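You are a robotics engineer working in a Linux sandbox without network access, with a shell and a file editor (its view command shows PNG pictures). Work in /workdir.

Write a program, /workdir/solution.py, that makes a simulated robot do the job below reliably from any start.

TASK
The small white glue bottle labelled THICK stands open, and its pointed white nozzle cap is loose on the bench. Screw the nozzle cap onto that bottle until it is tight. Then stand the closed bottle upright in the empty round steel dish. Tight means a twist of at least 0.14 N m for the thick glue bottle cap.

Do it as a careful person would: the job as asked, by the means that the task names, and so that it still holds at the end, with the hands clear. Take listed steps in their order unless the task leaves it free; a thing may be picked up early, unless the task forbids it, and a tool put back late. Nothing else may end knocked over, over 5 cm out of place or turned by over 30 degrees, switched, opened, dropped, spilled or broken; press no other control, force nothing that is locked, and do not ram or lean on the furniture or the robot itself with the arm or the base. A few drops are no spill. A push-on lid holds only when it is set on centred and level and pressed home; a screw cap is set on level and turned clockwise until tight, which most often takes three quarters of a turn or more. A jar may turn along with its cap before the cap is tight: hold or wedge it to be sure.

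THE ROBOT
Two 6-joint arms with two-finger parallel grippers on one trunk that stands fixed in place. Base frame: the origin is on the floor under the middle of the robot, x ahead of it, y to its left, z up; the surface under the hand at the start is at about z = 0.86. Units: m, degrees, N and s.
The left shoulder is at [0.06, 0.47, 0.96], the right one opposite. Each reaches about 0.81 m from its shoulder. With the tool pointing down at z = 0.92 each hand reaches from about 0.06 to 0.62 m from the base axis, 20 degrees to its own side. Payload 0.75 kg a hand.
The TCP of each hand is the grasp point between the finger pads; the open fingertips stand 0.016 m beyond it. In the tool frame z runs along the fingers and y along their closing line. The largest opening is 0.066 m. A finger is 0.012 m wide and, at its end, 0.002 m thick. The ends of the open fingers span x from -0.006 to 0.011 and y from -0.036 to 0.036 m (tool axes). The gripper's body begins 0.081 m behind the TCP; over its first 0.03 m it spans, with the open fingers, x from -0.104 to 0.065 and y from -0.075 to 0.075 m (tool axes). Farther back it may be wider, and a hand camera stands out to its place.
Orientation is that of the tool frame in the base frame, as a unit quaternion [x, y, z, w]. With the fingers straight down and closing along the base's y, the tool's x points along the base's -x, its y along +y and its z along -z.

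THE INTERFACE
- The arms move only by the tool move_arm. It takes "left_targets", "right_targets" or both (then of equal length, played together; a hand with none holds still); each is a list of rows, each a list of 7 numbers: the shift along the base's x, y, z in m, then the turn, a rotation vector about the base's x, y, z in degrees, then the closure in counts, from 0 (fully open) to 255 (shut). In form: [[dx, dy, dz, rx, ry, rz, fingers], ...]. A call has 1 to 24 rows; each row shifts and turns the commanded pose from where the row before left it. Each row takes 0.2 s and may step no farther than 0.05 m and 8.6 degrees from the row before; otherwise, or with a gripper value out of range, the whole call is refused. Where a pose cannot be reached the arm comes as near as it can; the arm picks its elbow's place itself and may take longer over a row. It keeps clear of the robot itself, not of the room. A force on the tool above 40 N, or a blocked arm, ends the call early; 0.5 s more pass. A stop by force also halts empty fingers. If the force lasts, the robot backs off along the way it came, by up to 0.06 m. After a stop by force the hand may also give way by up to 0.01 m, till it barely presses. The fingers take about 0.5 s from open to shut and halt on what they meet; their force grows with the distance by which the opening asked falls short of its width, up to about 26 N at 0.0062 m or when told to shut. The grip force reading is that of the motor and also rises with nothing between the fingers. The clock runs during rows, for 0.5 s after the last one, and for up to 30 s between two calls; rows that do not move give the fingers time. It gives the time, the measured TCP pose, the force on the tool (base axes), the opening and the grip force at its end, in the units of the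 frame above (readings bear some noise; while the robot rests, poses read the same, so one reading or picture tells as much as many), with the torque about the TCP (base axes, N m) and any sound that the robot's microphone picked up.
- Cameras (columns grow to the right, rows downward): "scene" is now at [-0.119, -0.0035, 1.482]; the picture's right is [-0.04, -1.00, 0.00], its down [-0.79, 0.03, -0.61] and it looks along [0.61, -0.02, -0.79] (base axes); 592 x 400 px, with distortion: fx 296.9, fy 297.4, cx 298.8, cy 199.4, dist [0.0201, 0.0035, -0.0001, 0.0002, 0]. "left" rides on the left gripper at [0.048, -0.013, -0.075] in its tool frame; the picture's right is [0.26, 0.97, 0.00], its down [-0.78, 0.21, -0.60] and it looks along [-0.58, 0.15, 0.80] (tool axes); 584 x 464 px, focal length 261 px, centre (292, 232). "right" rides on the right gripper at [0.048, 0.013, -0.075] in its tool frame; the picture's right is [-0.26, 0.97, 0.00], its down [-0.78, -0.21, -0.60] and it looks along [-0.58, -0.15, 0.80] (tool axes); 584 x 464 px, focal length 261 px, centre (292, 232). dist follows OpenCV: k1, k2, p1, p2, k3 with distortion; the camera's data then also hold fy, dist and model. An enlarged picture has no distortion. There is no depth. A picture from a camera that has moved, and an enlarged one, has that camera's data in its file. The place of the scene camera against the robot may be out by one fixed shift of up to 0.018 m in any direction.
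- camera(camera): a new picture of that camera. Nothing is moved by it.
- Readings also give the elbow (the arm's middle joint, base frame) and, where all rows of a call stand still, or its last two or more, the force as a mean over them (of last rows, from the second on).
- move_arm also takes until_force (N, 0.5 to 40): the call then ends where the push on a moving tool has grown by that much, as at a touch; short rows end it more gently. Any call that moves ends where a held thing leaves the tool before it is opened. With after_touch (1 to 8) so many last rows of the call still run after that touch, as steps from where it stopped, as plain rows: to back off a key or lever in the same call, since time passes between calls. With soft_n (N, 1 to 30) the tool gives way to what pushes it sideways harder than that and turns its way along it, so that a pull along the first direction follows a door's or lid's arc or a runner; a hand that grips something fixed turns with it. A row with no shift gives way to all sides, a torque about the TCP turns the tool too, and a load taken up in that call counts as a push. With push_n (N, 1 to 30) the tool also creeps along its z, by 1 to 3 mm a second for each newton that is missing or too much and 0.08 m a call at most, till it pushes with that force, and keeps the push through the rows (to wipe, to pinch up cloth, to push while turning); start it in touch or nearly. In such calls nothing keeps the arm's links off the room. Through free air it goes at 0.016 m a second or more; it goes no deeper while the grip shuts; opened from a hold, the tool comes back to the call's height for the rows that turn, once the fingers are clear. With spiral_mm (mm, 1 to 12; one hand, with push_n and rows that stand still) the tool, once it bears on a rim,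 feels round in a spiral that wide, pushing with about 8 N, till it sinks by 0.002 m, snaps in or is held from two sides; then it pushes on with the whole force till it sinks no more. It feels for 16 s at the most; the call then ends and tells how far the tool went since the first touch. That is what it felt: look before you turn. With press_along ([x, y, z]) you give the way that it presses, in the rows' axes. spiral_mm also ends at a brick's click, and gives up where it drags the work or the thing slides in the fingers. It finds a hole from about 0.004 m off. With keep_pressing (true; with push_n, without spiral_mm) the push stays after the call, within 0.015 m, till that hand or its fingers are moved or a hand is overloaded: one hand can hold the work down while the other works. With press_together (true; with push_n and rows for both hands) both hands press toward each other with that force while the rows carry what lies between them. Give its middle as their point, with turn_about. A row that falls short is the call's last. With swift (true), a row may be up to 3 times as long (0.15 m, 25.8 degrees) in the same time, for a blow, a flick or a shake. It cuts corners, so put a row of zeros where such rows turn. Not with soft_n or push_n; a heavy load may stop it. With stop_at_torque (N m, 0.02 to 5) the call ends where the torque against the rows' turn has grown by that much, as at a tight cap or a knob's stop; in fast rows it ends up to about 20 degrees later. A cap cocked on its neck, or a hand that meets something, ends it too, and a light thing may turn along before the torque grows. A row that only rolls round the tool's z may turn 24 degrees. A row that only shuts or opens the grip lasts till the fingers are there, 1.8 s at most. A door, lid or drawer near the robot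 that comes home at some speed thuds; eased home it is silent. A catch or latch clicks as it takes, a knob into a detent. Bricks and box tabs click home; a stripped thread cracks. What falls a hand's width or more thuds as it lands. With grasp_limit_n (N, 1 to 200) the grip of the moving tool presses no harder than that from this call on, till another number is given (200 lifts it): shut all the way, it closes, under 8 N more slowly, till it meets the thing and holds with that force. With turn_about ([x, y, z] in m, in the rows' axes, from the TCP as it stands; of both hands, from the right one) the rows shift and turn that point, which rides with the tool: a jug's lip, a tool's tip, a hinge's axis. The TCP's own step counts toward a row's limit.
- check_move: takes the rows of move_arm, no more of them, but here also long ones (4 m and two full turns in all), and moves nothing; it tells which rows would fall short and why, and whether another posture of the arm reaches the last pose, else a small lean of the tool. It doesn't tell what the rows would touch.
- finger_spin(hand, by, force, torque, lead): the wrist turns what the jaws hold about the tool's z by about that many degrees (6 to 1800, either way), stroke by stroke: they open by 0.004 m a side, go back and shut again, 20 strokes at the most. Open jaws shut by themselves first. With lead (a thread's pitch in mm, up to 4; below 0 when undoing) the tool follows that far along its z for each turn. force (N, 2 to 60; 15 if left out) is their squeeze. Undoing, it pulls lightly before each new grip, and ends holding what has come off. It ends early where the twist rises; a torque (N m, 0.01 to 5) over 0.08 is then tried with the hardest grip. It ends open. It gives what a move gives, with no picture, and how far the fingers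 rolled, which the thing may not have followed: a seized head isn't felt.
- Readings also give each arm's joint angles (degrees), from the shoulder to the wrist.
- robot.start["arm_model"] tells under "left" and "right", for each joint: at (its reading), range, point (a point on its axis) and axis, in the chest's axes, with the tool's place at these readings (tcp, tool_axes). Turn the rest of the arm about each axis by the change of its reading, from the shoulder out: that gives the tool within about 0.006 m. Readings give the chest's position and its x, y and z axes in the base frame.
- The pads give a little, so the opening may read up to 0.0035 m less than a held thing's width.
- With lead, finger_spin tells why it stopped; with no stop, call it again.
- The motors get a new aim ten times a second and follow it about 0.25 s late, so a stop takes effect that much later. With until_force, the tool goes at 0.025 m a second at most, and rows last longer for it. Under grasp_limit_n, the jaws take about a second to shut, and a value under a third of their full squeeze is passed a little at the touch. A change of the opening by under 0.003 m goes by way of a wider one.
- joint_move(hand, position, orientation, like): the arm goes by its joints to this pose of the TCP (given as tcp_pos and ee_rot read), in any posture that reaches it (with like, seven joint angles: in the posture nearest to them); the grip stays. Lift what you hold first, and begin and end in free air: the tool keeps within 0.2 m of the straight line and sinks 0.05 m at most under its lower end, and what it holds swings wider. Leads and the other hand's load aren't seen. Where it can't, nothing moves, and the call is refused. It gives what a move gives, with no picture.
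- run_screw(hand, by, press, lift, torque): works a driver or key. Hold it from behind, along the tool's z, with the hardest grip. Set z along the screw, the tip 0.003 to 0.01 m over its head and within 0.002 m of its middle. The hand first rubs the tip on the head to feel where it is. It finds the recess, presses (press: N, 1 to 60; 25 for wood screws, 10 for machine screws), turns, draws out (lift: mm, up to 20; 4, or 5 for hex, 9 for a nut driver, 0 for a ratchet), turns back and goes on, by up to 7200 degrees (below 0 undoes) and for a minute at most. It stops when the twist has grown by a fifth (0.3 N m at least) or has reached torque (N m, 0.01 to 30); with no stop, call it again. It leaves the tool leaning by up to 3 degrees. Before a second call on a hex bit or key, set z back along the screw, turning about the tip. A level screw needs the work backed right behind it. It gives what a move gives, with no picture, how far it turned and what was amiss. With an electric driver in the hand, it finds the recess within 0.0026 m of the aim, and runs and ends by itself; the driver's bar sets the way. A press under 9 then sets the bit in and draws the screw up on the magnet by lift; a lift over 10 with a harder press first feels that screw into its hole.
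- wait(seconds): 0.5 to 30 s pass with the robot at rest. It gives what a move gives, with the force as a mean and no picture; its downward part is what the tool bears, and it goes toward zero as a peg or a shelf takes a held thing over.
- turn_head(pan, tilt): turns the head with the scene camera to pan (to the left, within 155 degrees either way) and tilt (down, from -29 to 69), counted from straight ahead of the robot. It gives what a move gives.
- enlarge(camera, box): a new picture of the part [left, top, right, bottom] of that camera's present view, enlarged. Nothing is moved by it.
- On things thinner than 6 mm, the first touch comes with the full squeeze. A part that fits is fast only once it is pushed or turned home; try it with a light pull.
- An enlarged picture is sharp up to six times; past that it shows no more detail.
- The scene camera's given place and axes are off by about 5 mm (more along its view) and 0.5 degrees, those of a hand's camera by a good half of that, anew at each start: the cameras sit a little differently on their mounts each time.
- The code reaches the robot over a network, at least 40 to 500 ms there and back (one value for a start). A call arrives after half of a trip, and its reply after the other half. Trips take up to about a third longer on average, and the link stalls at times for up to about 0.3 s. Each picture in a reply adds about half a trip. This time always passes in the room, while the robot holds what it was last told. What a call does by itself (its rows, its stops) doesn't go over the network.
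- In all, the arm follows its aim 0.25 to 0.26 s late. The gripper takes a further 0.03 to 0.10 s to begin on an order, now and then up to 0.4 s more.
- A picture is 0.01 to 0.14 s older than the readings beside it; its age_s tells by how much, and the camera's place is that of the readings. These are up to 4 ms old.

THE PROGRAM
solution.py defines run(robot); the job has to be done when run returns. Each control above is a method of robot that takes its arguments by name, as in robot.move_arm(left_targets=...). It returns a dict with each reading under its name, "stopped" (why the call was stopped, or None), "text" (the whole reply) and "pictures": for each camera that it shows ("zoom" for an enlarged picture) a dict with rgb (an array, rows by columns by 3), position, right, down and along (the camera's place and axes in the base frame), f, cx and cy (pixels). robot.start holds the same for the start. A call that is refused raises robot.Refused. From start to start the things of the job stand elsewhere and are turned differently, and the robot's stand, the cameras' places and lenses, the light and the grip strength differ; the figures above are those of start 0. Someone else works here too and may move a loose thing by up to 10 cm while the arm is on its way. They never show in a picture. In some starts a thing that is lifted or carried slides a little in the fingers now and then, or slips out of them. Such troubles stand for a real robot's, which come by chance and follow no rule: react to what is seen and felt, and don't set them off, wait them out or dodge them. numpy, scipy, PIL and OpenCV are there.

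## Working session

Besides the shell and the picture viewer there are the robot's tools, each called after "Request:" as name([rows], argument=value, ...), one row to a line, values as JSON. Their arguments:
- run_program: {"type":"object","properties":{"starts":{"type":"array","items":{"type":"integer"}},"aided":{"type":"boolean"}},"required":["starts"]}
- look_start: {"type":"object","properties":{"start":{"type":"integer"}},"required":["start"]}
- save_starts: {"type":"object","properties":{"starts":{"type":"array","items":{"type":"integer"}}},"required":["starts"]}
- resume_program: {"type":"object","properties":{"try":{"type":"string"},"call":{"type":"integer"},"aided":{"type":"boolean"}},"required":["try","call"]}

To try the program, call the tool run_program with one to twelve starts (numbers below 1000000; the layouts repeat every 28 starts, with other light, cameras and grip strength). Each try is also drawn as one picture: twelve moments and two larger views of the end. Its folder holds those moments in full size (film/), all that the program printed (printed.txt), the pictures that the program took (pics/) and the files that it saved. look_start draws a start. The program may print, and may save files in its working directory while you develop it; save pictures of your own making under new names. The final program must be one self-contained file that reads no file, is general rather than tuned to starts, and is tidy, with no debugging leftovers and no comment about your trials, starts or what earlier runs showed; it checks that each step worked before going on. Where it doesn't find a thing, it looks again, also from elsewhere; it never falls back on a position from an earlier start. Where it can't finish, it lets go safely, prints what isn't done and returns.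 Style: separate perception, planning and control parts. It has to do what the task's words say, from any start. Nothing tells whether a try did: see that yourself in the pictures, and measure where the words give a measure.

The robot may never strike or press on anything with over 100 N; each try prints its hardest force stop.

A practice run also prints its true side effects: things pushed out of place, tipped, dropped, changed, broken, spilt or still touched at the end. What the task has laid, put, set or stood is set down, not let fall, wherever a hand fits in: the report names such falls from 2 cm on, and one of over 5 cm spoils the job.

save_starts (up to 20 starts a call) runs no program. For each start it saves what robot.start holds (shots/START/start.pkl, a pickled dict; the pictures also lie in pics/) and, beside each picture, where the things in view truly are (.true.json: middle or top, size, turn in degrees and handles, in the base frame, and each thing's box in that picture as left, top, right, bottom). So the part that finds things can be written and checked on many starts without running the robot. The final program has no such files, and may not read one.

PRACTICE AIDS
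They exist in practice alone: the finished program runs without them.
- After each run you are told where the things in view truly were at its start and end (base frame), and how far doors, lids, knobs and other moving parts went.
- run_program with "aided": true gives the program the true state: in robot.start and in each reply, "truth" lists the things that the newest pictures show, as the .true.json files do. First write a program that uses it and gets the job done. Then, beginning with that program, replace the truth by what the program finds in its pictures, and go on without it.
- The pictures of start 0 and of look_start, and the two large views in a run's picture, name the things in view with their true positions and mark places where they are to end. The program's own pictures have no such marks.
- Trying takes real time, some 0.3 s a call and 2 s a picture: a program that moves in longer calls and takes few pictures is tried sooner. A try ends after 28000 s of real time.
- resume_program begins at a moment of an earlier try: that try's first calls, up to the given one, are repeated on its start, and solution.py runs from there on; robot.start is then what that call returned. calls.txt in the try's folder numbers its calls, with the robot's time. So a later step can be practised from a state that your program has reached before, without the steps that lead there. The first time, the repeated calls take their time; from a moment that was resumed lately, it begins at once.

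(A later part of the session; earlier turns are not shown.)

Request:
run_program(starts=[44,1,18], aided=true)

```text
start 44: the program ran to its end; ended at 237 s after 224 calls; force stops 0; side effects: thick glue/cap is still touched; picture: runs/033_start44/film.png
truly, at the start (base frame, m): thick glue bottle middle [0.401, -0.075, 0.889], turned -176.0 degrees; screw dish top [0.315, 0.068, 0.862], turned -175.0 degrees; steel screw dish middle [0.315, 0.068, 0.869], turned -175.0 degrees; thick glue bottle cap middle [0.35, -0.13, 0.881], turned -90.0 degrees; green battery middle [0.51, -0.135, 0.887], turned -90.0 degrees; black spare pickup middle [0.54, -0.21, 0.873], turned -90.0 degrees; soldering iron middle [0.641, -0.335, 0.904], turned 0.0 degrees; bass thumbwheel middle [0.661, 0.112, 0.971], turned to 0.0 degrees (shut 0.0, open 360.0); pickup selector switch middle [0.6, 0.316, 0.967], turned to -0.0 degrees (shut -22.0, open 22.0); soldering iron stand middle [0.63, -0.335, 0.889], turned -90.0 degrees; black test probe middle [0.665, -0.258, 0.868], turned 180.0 degrees; red test probe middle [0.671, -0.236, 0.868], turned 180.0 degrees; tailpiece middle [0.7, -0.01, 0.966], turned to -0.0 degrees (shut 0.0, open 110.0)
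truly, at the end (base frame, m): thick glue bottle middle [0.36, -0.017, 0.921], turned -152.0 degrees; screw dish top [0.315, 0.068, 0.862], turned -175.0 degrees; thick glue bottle cap middle [0.356, -0.021, 0.963], turned 119.0 degrees; steel screw dish middle [0.315, 0.068, 0.869], turned -175.0 degrees; green battery middle [0.51, -0.135, 0.887], turned -90.0 degrees; black spare pickup middle [0.54, -0.21, 0.873], turned -90.0 degrees; bass thumbwheel middle [0.661, 0.112, 0.971], turned to 0.0 degrees (shut 0.0, open 360.0); tailpiece middle [0.7, -0.01, 0.966], turned to -0.0 degrees (shut 0.0, open 110.0); guitar bridge middle [0.545, 0.485, 0.869], turned -10.0 degrees; red test probe middle [0.671, -0.236, 0.868], turned 180.0 degrees; black test probe middle [0.665, -0.258, 0.868], turned 180.0 degrees; treble thumbwheel middle [0.739, 0.115, 0.971], turned to 0.0 degrees (shut 0.0, open 360.0); soldering iron middle [0.641, -0.335, 0.904], turned 0.0 degrees; pickup selector switch middle [0.6, 0.316, 0.967], turned to -0.0 degrees (shut -22.0, open 22.0); felt oil pad middle [0.535, 0.68, 0.877], turned -90.0 degrees; green buffing compound bar middle [0.603, 0.432, 0.871], turned -84.0 degrees
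truly, parts that move: bass thumbwheel turns from 0 (shut) to 360 (open) degrees: 0 at the start, 0 to 0 on the way, 0 at the end; pickup selector switch turns from -22 (shut) to 22 (open) degrees: -0 at the start, -0 to -0 on the way, -0 at the end; tailpiece turns from 0 (shut) to 110 (open) degrees: -0 at the start, -0 to -0 on the way, -0 at the end; treble thumbwheel turns from 0 (shut) to 360 (open) degrees: 0 at the start, 0 to 0 on the way, 0 at the end; neck volume knob turns from 0 (shut) to 300 (open) degrees: 0 at the start, 0 to 0 on the way, 0 at the end
g up: the right camera does not show the closed bottle where it should be.
Beginning anew: a hand is not free.
While clearing up: the right camera does not show the closed bottle where it should be.
Beginning anew: a hand is not free.
While clearing up: the right camera does not show the closed bottle where it should be.
Beginning anew: a hand is not free.
While clearing up: the right camera does not show the closed bottle where it should be.
Beginning anew: a hand is not free.
While clearing up: the right camera does not show the closed bottle where it should be.
Beginning anew: a hand is not free.
While clearing up: the right camera does not show the closed bottle where it should be.
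Beginning anew: a hand is not free.
While clearing up: the right camera does not show the closed bottle where it should be.
Beginning anew: a hand is not free.
While clearing up: the right camera does not show the closed bottle where it should be.
Beginning anew: a hand is not free.
While clearing up: the right camera does not show the closed bottle where it should be.
Beginning anew: a hand is not free.
While clearing up: the right camera does not show the closed bottle where it should be.
Beginning anew: a hand is not free.
While clearing up: the right camera does not show the closed bottle where it should be.
Beginning anew: a hand is not free.
While clearing up: the right camera does not show the closed bottle where it should be.
Beginning anew: a hand is not free.
While clearing up: the right camera does not show the closed bottle where it should be.
Beginning anew: a hand is not free.
While clearing up: the right camera does not show the closed bottle where it should be.
Beginning anew: a hand is not free.
While clearing up: the right camera does not show the closed bottle where it should be.
Beginning anew: a hand is not free.
While clearing up: the right camera does not show the closed bottle where it should be.
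Beginning anew: a hand is not free.
While clearing up: the right camera does not show the closed bottle where it should be.
Beginning anew: a hand is not free.
While clearing up: the right camera does not show the closed bottle where it should be.
Beginning anew: a hand is not free.
While clearing up: the right camera does not show the closed bottle where it should be.
Beginning anew: a hand is not free.
While clearing up: the right camera does not show the closed bottle where it should be.
Not done: the bottle is not in the dish.
calls 224 real 500 s cpu 27

start 1: the program ran to its end; ended at 366 s after 266 calls; force stops 0; side effects: none; picture: runs/033_start1/film.png
truly, at the start (base frame, m): thick glue bottle middle [0.442, -0.179, 0.889], turned -81.0 degrees; screw dish top [0.403, 0.254, 0.862], turned -43.0 degrees; thick glue bottle cap middle [0.4, -0.13, 0.881], turned -90.0 degrees; steel screw dish middle [0.403, 0.254, 0.869], turned -43.0 degrees; green battery middle [0.56, -0.135, 0.887], turned -90.0 degrees; black spare pickup middle [0.59, -0.21, 0.873], turned -90.0 degrees; soldering iron middle [0.691, -0.335, 0.904], turned 0.0 degrees
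truly, at the end (base frame, m): thick glue bottle middle [0.403, 0.253, 0.893], turned -12.0 degrees; screw dish top [0.402, 0.254, 0.862], turned -43.0 degrees; thick glue bottle cap middle [0.403, 0.253, 0.935], turned 51.0 degrees; steel screw dish middle [0.402, 0.254, 0.869], turned -43.0 degrees; pickup screw middle [0.56, 0.492, 0.865], turned -90.0 degrees; pickup screw middle [0.56, 0.522, 0.865], turned -90.0 degrees; guitar bridge middle [0.595, 0.485, 0.869], turned -10.0 degrees; felt oil pad middle [0.585, 0.68, 0.877], turned -90.0 degrees; pickup selector switch middle [0.65, 0.316, 0.967], turned to -0.0 degrees (shut -22.0, open 22.0); green buffing compound bar middle [0.653, 0.432, 0.871], turned -84.0 degrees; soldering iron cord middle [0.66, -0.475, 0.868]; soldering iron middle [0.691, -0.335, 0.904], turned 0.0 degrees; old toothbrush middle [0.665, 0.58, 0.871], turned -88.0 degrees; black spare pickup middle [0.59, -0.21, 0.873], turned -90.0 degrees
truly, parts that move: pickup selector switch turns from -22 (shut) to 22 (open) degrees: -0 at the start, -0 to -0 on the way, -0 at the end; tailpiece turns from 0 (shut) to 110 (open) degrees: -0 at the start, -0 to -0 on the way, -0 at the end; bass thumbwheel turns from 0 (shut) to 360 (open) degrees: 0 at the start, 0 to 0 on the way, 0 at the end; top tool chest drawer slides from 0 (shut) to 375 (open) mm: 0 at the start, 0 to 0 on the way, 0 at the end; second tool chest drawer slides from 0 (shut) to 375 (open) mm: 0 at the start, 0 to 0 on the way, 0 at the end; treble thumbwheel turns from 0 (shut) to 360 (open) degrees: 0 at the start, 0 to 0 on the way, 0 at the end
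Beginning anew: the right camera does not show the bottle where it should be.
The cap is turned to a twist of 0.32 N m.
Done: the bottle is closed tight and stands in the dish.
calls 266 real 652 s cpu 32

start 18: the program ran to its end; ended at 349 s after 234 calls; force stops 0; side effects: none; picture: runs/033_start18/film.png
truly, at the start (base frame, m): thick glue bottle middle [0.541, -0.023, 0.889], turned -45.0 degrees; screw dish top [0.487, 0.073, 0.862], turned 28.0 degrees; thick glue bottle cap middle [0.45, -0.08, 0.881], turned -90.0 degrees; steel screw dish middle [0.487, 0.073, 0.869], turned 28.0 degrees; green battery middle [0.61, -0.085, 0.887], turned -90.0 degrees; black spare pickup middle [0.64, -0.16, 0.873], turned -90.0 degrees
truly, at the end (base frame, m): thick glue bottle middle [0.489, 0.082, 0.893], turned -24.0 degrees; screw dish top [0.491, 0.08, 0.862], turned 29.0 degrees; pickup screw middle [0.61, 0.541, 0.865], turned -90.0 degrees; pickup screw middle [0.61, 0.571, 0.865], turned -90.0 degrees; guitar bridge middle [0.645, 0.535, 0.869], turned -10.0 degrees; pickup selector switch middle [0.7, 0.366, 0.967], turned to -0.0 degrees (shut -22.0, open 22.0); green buffing compound bar middle [0.703, 0.482, 0.871], turned -84.0 degrees; soldering iron cord middle [0.71, -0.425, 0.868]; thick glue bottle cap middle [0.489, 0.082, 0.935], turned -44.0 degrees; felt oil pad middle [0.635, 0.73, 0.877], turned -90.0 degrees; spare volume pot middle [0.664, -0.675, 0.873], turned -90.0 degrees
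truly, parts that move: pickup selector switch turns from -22 (shut) to 22 (open) degrees: -0 at the start, -0 to -0 on the way, -0 at the end; tailpiece turns from 0 (shut) to 110 (open) degrees: -0 at the start, -0 to -0 on the way, -0 at the end; bass thumbwheel turns from 0 (shut) to 360 (open) degrees: 0 at the start, 0 to 0 on the way, 0 at the end; treble thumbwheel turns from 0 (shut) to 360 (open) degrees: 0 at the start, 0 to 0 on the way, 0 at the end; neck volume knob turns from 0 (shut) to 300 (open) degrees: 0 at the start, 0 to 0 on the way, 0 at the end; top tool chest drawer slides from 0 (shut) to 375 (open) mm: 0 at the start, 0 to 0 on the way, 0 at the end; second tool chest drawer slides from 0 (shut) to 375 (open) mm: 0 at the start, 0 to 0 on the way, 0 at the end
The cap is turned to a twist of 0.29 N m.
Done: the bottle is closed tight and stands in the dish.
calls 234 real 586 s cpu 26
```

```bash
cd /workdir && wc -l src/*.py && ls runs | tail -12
```

```text
  259 src/a_geo.py
  335 src/b_perc.py
  212 src/b_scene.py
  224 src/c_plan.py
  167 src/d_ctrl.py
  361 src/e_job.py
 1558 total
028_start7
029_start0
029_start16
029_start2
030_start16
030_start44
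030_start72
031_start16
032_start16
033_start1
033_start18
033_start44
```

```bash
cd /workdir && cat src/e_job.py
```

```text
# ======================================================================================
# Control: the steps of the job
# ======================================================================================

class Skills:
    """Moves that are guided by the cameras and checked."""

    def __init__(self, world, planner):
        self.world, self.planner = world, planner

    def travel(self, hand, position, axes):
        hand.follow(self.planner.route(hand, position, axes))

    def park(self, hand):
        """Take a hand out of the scene camera's view of the strip."""
        position = np.array([self.world.strip[0] + 0.03, hand.chain.shoulder[1], BENCH_Z + 0.19])
        if np.linalg.norm(hand.pose[0] - position) > 0.05:
            self.travel(hand, position, tool_axes(0, 90))
        if hand.model.finger_shift is None:
            hand.open(0.044)
            self.world.measure_fingers(hand, 0.044)

    def back_off(self, hand, distance):
        """Draw a hand back along its fingers, as far as it can go."""
        position, axes = hand.pose
        for back in np.arange(distance, 0.01, -0.02):
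            if comfort(hand.chain, hand.chain.posture(position - back * axes[:, 2], axes)) > 0:
                return hand.move(position - back * axes[:, 2], axes)

    def pick(self, name, stance):
        """Close in on a thing, looking again at each stage, and grip it."""
        hand, grip, thing = stance.hand, stance.grip, self.world.things[name]
        hand.open(grip.opening)
        self.travel(hand, *stance.tool_pose(thing.pose, grip.standoff))
        if self.world.has_moved(thing):
            raise Failure(f"the {name} has been moved")
        self.world.sight(hand, thing)
        for back in (0.065, 0.035):
            if self.planner.ease(stance, thing.pose) < 0.1:
                raise Failure(f"there is no room to grip the {name} this way")
            hand.move(*stance.tool_pose(thing.pose, back))
            self.world.sight(hand, thing)
        hand.move(*stance.tool_pose(thing.pose, 0.004))
        hand.home_in(grip.spot, thing.pose.at(grip.height))
        hand.shut(grip)
        hand.load = Load(thing.solid, thing.pose.within(*hand.pose), stance, hand.width)
        del self.world.things[name]

    def carry(self, hand, stance, goal, height):
        """Bring the load to some height over a goal, and look how it sits in the fingers."""
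        self.travel(hand, *hand.load.tool_pose(stance, Pose(goal.foot + height * UP, goal.axis)))
        self.world.sight_load(hand)

    def stance_at(self, hand, goal):
        """The best stance at a goal for the way in which a hand holds its load."""
        return self.planner.best_stance(hand, hand.load.stance.grip, hand.load.stance.slant, goal)

    def put(self, hand, goal):
        """Set the load down at a goal and let go."""
        stance = self.stance_at(hand, goal)
        self.carry(hand, stance, goal, 0.03)
        self.set_down(hand, stance, goal)

    def set_down(self, hand, stance, goal):
        load, grip = hand.load, stance.grip
        spot = load.pose.at(grip.height)
        hand.poise(*load.tool_pose(stance, goal), spot, 0.009)
        if hand.lower(spot, goal.at(grip.height), 0.0015) > 0.006:
            raise Failure(f"the {load.solid.name} does not come down to the bench")
        self.let_go(hand)

    def let_go(self, hand):
        load = hand.load
        self.world.things["cap" if load.solid is CAP else "bottle"] = Thing(load.solid, load.pose.out_of(*hand.pose))
        hand.open(load.stance.grip.opening)
        self.back_off(hand, load.stance.grip.standoff)

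    def put_in_dish(self, hand):
        """Stand the load in the middle of the dish."""
        dish = self.world.things["dish"]
        for _ in range(3):
            stance = self.stance_at(hand, dish_floor(dish))
            if stance.ease < self.planner.POSSIBLE:
                raise Failure(f"the dish is out of the {hand.side} hand's reach")
            self.carry(hand, stance, dish_floor(dish), 0.05)
            if not self.world.has_moved(dish):
                self.world.sight(hand, dish)
                hand.move(*hand.load.tool_pose(stance, Pose(dish_floor(dish).at(0.025), UP)))
                return self.set_down(hand, stance, dish_floor(dish))
        raise Failure("the dish keeps being moved")

    def _hover_over_neck(self, hand, bottle):
        """Bring the held cap over the bottle's neck, and measure both."""
        for _ in range(3):
            stance = self.planner.capping_stance(hand, bottle.spot)
            if stance.ease < 0.4:
                raise Failure("the bottle stands badly for setting the cap on")
            self.carry(hand, stance, Pose(bottle.pose.at(BOTTLE.height), UP), 0.025)
            if not self.world.has_moved(bottle):
                self.world.sight(hand, bottle)
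                return stance
        raise Failure("the bottle keeps being moved")

    def _seat_cap(self, hand, bottle):
        """Lower the cap over the neck; where it meets the rim, lift it, look and try again."""
        load = hand.load
        for _ in range(5):
            self.world.sight_load(hand)
            self.world.sight(hand, bottle)
            if not bottle.pose.upright:
                raise Failure("the bottle has fallen over")
            neck = bottle.pose.at(BOTTLE.height)
            if hand.lower(load.pose.foot, neck, 0.004) < -0.0025:
                return True
            hand.home_in(load.pose.foot, neck + 0.008 * UP, 0.002)
        return False

    def start_cap(self, hand):
        """Set the held cap on the bottle and turn it till the thread holds; the bottle becomes the load."""
        load, bottle = hand.load, self.world.things["bottle"]
        for _ in range(3):
            stance = self._hover_over_neck(hand, bottle)
            if angle_between(load.pose.axis, -UP) > 5 or not -0.002 < load.pose.at(0.007)[0] < 0.005:
                raise Failure("the cap sits askew in the fingers")
            hand.poise(*load.tool_pose(stance, Pose(bottle.pose.at(BOTTLE.height), UP)), load.pose.foot, 0.012)
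            if self._seat_cap(hand, bottle):
                hand.roll(120, load.pose.foot, push_n=6)
                if self._lift_bottle(hand, bottle):
                    return
        raise Failure("the cap does not catch the bottle's thread")

    def _lift_bottle(self, hand, bottle):
        """Lift the cap a little, and see whether the bottle comes along."""
        load = hand.load
        hand.home_in(load.pose.foot, hand.point(load.pose.foot) + 0.016 * UP, 0.003)
        cap = load.pose.out_of(*hand.pose)
        body = self.world.fit(hand, BODY, Pose(cap.at(-0.06), cap.axis), (0.02, 0.03))
        if (cap.foot - body.foot) @ cap.axis > BOTTLE.height:
            return False
        load.solid, load.pose = CLOSED, Pose(load.pose.at(-CAP_SEAT - 0.001), load.pose.axis)
        load.stance = replace(load.stance, grip=TOP_GRIP)
        del self.world.things["bottle"]
        return True

    def _hold_body(self, hold, body):
        """Grip the body of the bottle that the other hand holds in the air."""
        hand, grip = hold.hand, hold.grip
        hand.open(FULL_OPENING)
        self.travel(hand, *hold.tool_pose(body, grip.standoff))
        for back, spans in ((0.075, (0.04, 0.06)), (0.04, (0.015, 0.03)), (0.006, (0.01, 0.02))):
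            body = self.world.fit(hand, BODY, body, spans)
            hand.move(*hold.tool_pose(body, back))
        body = self.world.fit(hand, BODY, body, (0.006, 0.015))
        hand.home_in(grip.spot, body.at(grip.height), 0.0015)
        hand.shut(grip)
        hand.load = Load(CLOSED, body.within(*hand.pose), hold, hand.width)

    def _grip_cap_anew(self, turning, bottle):
        """While the other hand holds the body, grip the cap squarely and in the middle of the pads."""
        hand, grip = turning.hand, turning.grip
        for _ in range(3):
            bottle = self.world.fit(hand, CLOSED, bottle, (0.01, 0.02))
            axes = hand.pose[1]
            if angle_between(axes[:, 2], -bottle.axis) > 3:
                axes = turn_onto(axes[:, 2], -bottle.axis) @ axes
                hand.move(bottle.at(grip.height) - axes @ grip.spot, axes)
            elif np.linalg.norm(hand.point(grip.spot) - bottle.at(grip.height)) < 0.0015:
                break
            hand.home_in(grip.spot, bottle.at(grip.height), 0.001)
        hand.shut(grip)
        hand.load = Load(CLOSED, bottle.within(*hand.pose), turning, hand.width)

    def _stroke(self, turning, bottle):
        """One turn of the cap from a new grip; gives the twist that it was seen to bear."""
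        hand, spot = turning.hand, turning.grip.spot
        hand.open(turning.grip.opening)
        if hand.q[5] > 0:
            hand.roll(-120 - np.degrees(hand.q[5]), spot)
        friction = np.mean([hand.feel(3, spot) for _ in range(10)][1:])
        self._grip_cap_anew(turning, bottle)
        twists, steps_left = [], 8
        while steps_left and hand.q[5] < np.radians(165) and hand.width > hand.load.width - 0.001:
            bears = steps_left < 8 or sum(twists[-10:]) > 10 * 0.13
            twists.append(hand.feel(2.5 if bears else 4, spot) - friction)
            steps_left -= bears
        return float(sum(twists[-8:]) / 8)

    def tighten(self, turner, holder):
        """Hold the body with one hand and turn the cap with the other till it is tight; gives the twist."""
        pose, turning, hold = self.planner.twisting_stances(turner, holder)
        self.carry(turner, turning, pose, 0.0)
        bottle = turner.load.pose.out_of(*turner.pose)
        self._hold_body(hold, bottle)
        twist = 0.0
        for _ in range(4):
            try:
                twist = max(twist, self._stroke(turning, bottle))
                if twist > TWIST_AIM:
                    break
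            except Failure:
                if not holder.holding:
                    raise
        if not turner.holding or turner.width < turner.load.width - 0.0005:
            turner.open(turning.grip.opening)
            self._grip_cap_anew(turning, bottle)
        holder.open(FULL_OPENING)
        self.back_off(holder, hold.grip.standoff)
        self.park(holder)
        return twist


TWIST_ASKED, TWIST_AIM = 0.14, 0.18


def dish_floor(dish):
    return Pose(dish.pose.at(0.002), UP)


class Job:
    """Looks at the bench, does the next step that it calls for, and begins anew after any failure."""

    ROUNDS = 24

    def __init__(self, robot):
        self.hands = []
        self.hands += [Hand(robot, side, self.hands) for side in ("left", "right")]
        self.left, self.right = self.hands
        self.world = World(robot, self.hands)
        self.planner = Planner(self.world)
        self.skills = Skills(self.world, self.planner)
        self.tight = False

    def aim_head(self, pan):
        self.right.call("turn_head", pan=pan, tilt=50)
        self.world.read_scene()

    def survey(self):
        """Find the things with the scene camera; for what is missing, look from elsewhere."""
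        world = self.world
        for hand in self.hands:
            self.skills.park(hand)
        world.things = {}
        middle = np.mean(world.strip)
        world.search([world.scene_view(on_bench([middle + 0.01, y]), 0.16) for y in (-0.34, 0.0, 0.34)], True)
        for y in (-0.1, 0.1, -0.3, 0.3, -0.55, 0.55):
            if world.missing:
                hand, spot = self.left if y > 0 else self.right, on_bench([middle, y])
                axes = tool_axes(hand.bearing(spot) + np.sign(y) * 20, 90)
                self.skills.travel(hand, spot + 0.17 * UP + 0.09 * axes[:, 0], axes)
                world.search([world.hand_view(hand, spot, 0.3)], False)
                self.skills.park(hand)
        if world.missing:
            raise Failure("not found: the " + " and the ".join(world.missing))

    def shift(self, name, goals):
        """Take a thing to the first of some goals that a hand can manage."""
        plan = self.planner.transfer(self.hands, self.world.things[name], goals)
        if plan is None:
            return False
        stance, goal = plan
        self.skills.pick(name, stance)
        self.skills.put(stance.hand, goal)
        return True

    def bring_to_right_hand(self, name):
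        """Stand a thing where the right hand can work on it from above."""
        thing, planner = self.world.things[name], self.planner
        spots = planner.working_spots(self.right, thing)
        if not (self.shift(name, (Pose(spot, UP) for spot in spots))
                or not thing.pose.upright and self.shift(name, planner.erectable_poses(self.hands, thing, spots))):
            raise Failure(f"no hand can move the {name}")

    def close_bottle(self):
        """Put the cap on if it is still loose on the bench, and screw it tight."""
        right, skills, things = self.right, self.skills, self.world.things
        bottle = things["bottle"]
        if not bottle.pose.upright or self.planner.capping_stance(right, bottle.spot).ease < 0.6:
            return self.bring_to_right_hand("bottle")
        name, grip = ("bottle", replace(TOP_GRIP, standoff=0.05)) if self.world.closed else ("cap", CAP_GRIP)
        stance = self.planner.best_stance(right, grip, 90, things[name].pose)
        if not things[name].pose.upright or stance.ease < 0.35:
            return self.bring_to_right_hand(name)
        skills.pick(name, stance)
        if name == "cap":
            skills.start_cap(right)
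        twist = skills.tighten(right, self.left)
        print(f"The cap is turned to a twist of {twist:.2f} N m.")
        self.tight = twist > TWIST_ASKED
        if self.tight and skills.stance_at(right, dish_floor(things["dish"])).ease > 0.45:
            skills.put_in_dish(right)
        else:
            self.put_aside(right, things["dish"].spot if self.tight else right.pose[0])

    def put_aside(self, hand, near):
        """Stand a hand's load on the free spot nearest to a point or, if that can't be done, lay it there."""
        spots = sorted(self.planner.free_spots(), key=lambda spot: level_distance(spot, near))
        lying = [yaw(degrees)[:, 0] for degrees in range(0, 360, 45)]
        for spot, axis in chained(product(spots, [UP]), product(spots, lying)):
            goal = resting(hand.load.solid, spot, axis)
            if self.skills.stance_at(hand, goal).ease > 0.6:
                return self.skills.put(hand, goal)
        raise Failure(f"there is no place to set the {hand.load.solid.name} down")

    def deliver(self):
        """Bring the closed bottle to the dish, or at least nearer to it."""
        bottle, dish = self.world.things["bottle"], self.world.things["dish"]
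        plan = self.planner.transfer(self.hands, bottle, [dish_floor(dish)])
        if plan is not None:
            self.skills.pick("bottle", plan[0])
            return self.skills.put_in_dish(plan[0].hand)
        spots = sorted(self.planner.free_spots(bottle), key=lambda spot: level_distance(spot, dish.spot))
        if not self.shift("bottle", (Pose(spot, UP) for spot in spots)):
            self.bring_to_right_hand("bottle")

    def recover(self):
        """After a failure: set down what is still held, and draw the hands back."""
        if self.right.holding:
            self.left.load = None
        for hand in sorted(self.hands, key=lambda hand: hand.holding):
            try:
                if hand.holding:
                    self.put_aside(hand, hand.pose[0])
                elif hand.pose[0][2] < BENCH_Z + 0.15:
                    hand.open(min(max(hand.width + 0.02, 0.045), FULL_OPENING))
                    self.skills.back_off(hand, 0.08)
                hand.load = None
                self.skills.park(hand)
            except Failure as failure:
                print(f"While clearing up: {failure}.")

    @property
    def delivered(self):
        bottle, dish = self.world.things["bottle"], self.world.things["dish"]
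        return bottle.pose.upright and level_distance(bottle.spot, dish.spot) < 0.017

    def run(self):
        self.aim_head(0)
        for _ in range(self.ROUNDS):
            try:
                if any(hand.holding for hand in self.hands):
                    raise Failure("a hand is not free")
                self.survey()
                self.tight = self.tight and self.world.closed
                if not self.tight:
                    self.close_bottle()
                elif not self.delivered:
                    self.deliver()
                else:
                    print("Done: the bottle is closed tight and stands in the dish.")
                    return
            except Failure as failure:
                print(f"Beginning anew: {failure}.")
                self.recover()
        print("Not done: " + ("the bottle is not in the dish." if self.tight else
                              "the cap is not tight and the bottle is not in the dish."))


def run(robot):
    Job(robot).run()
```

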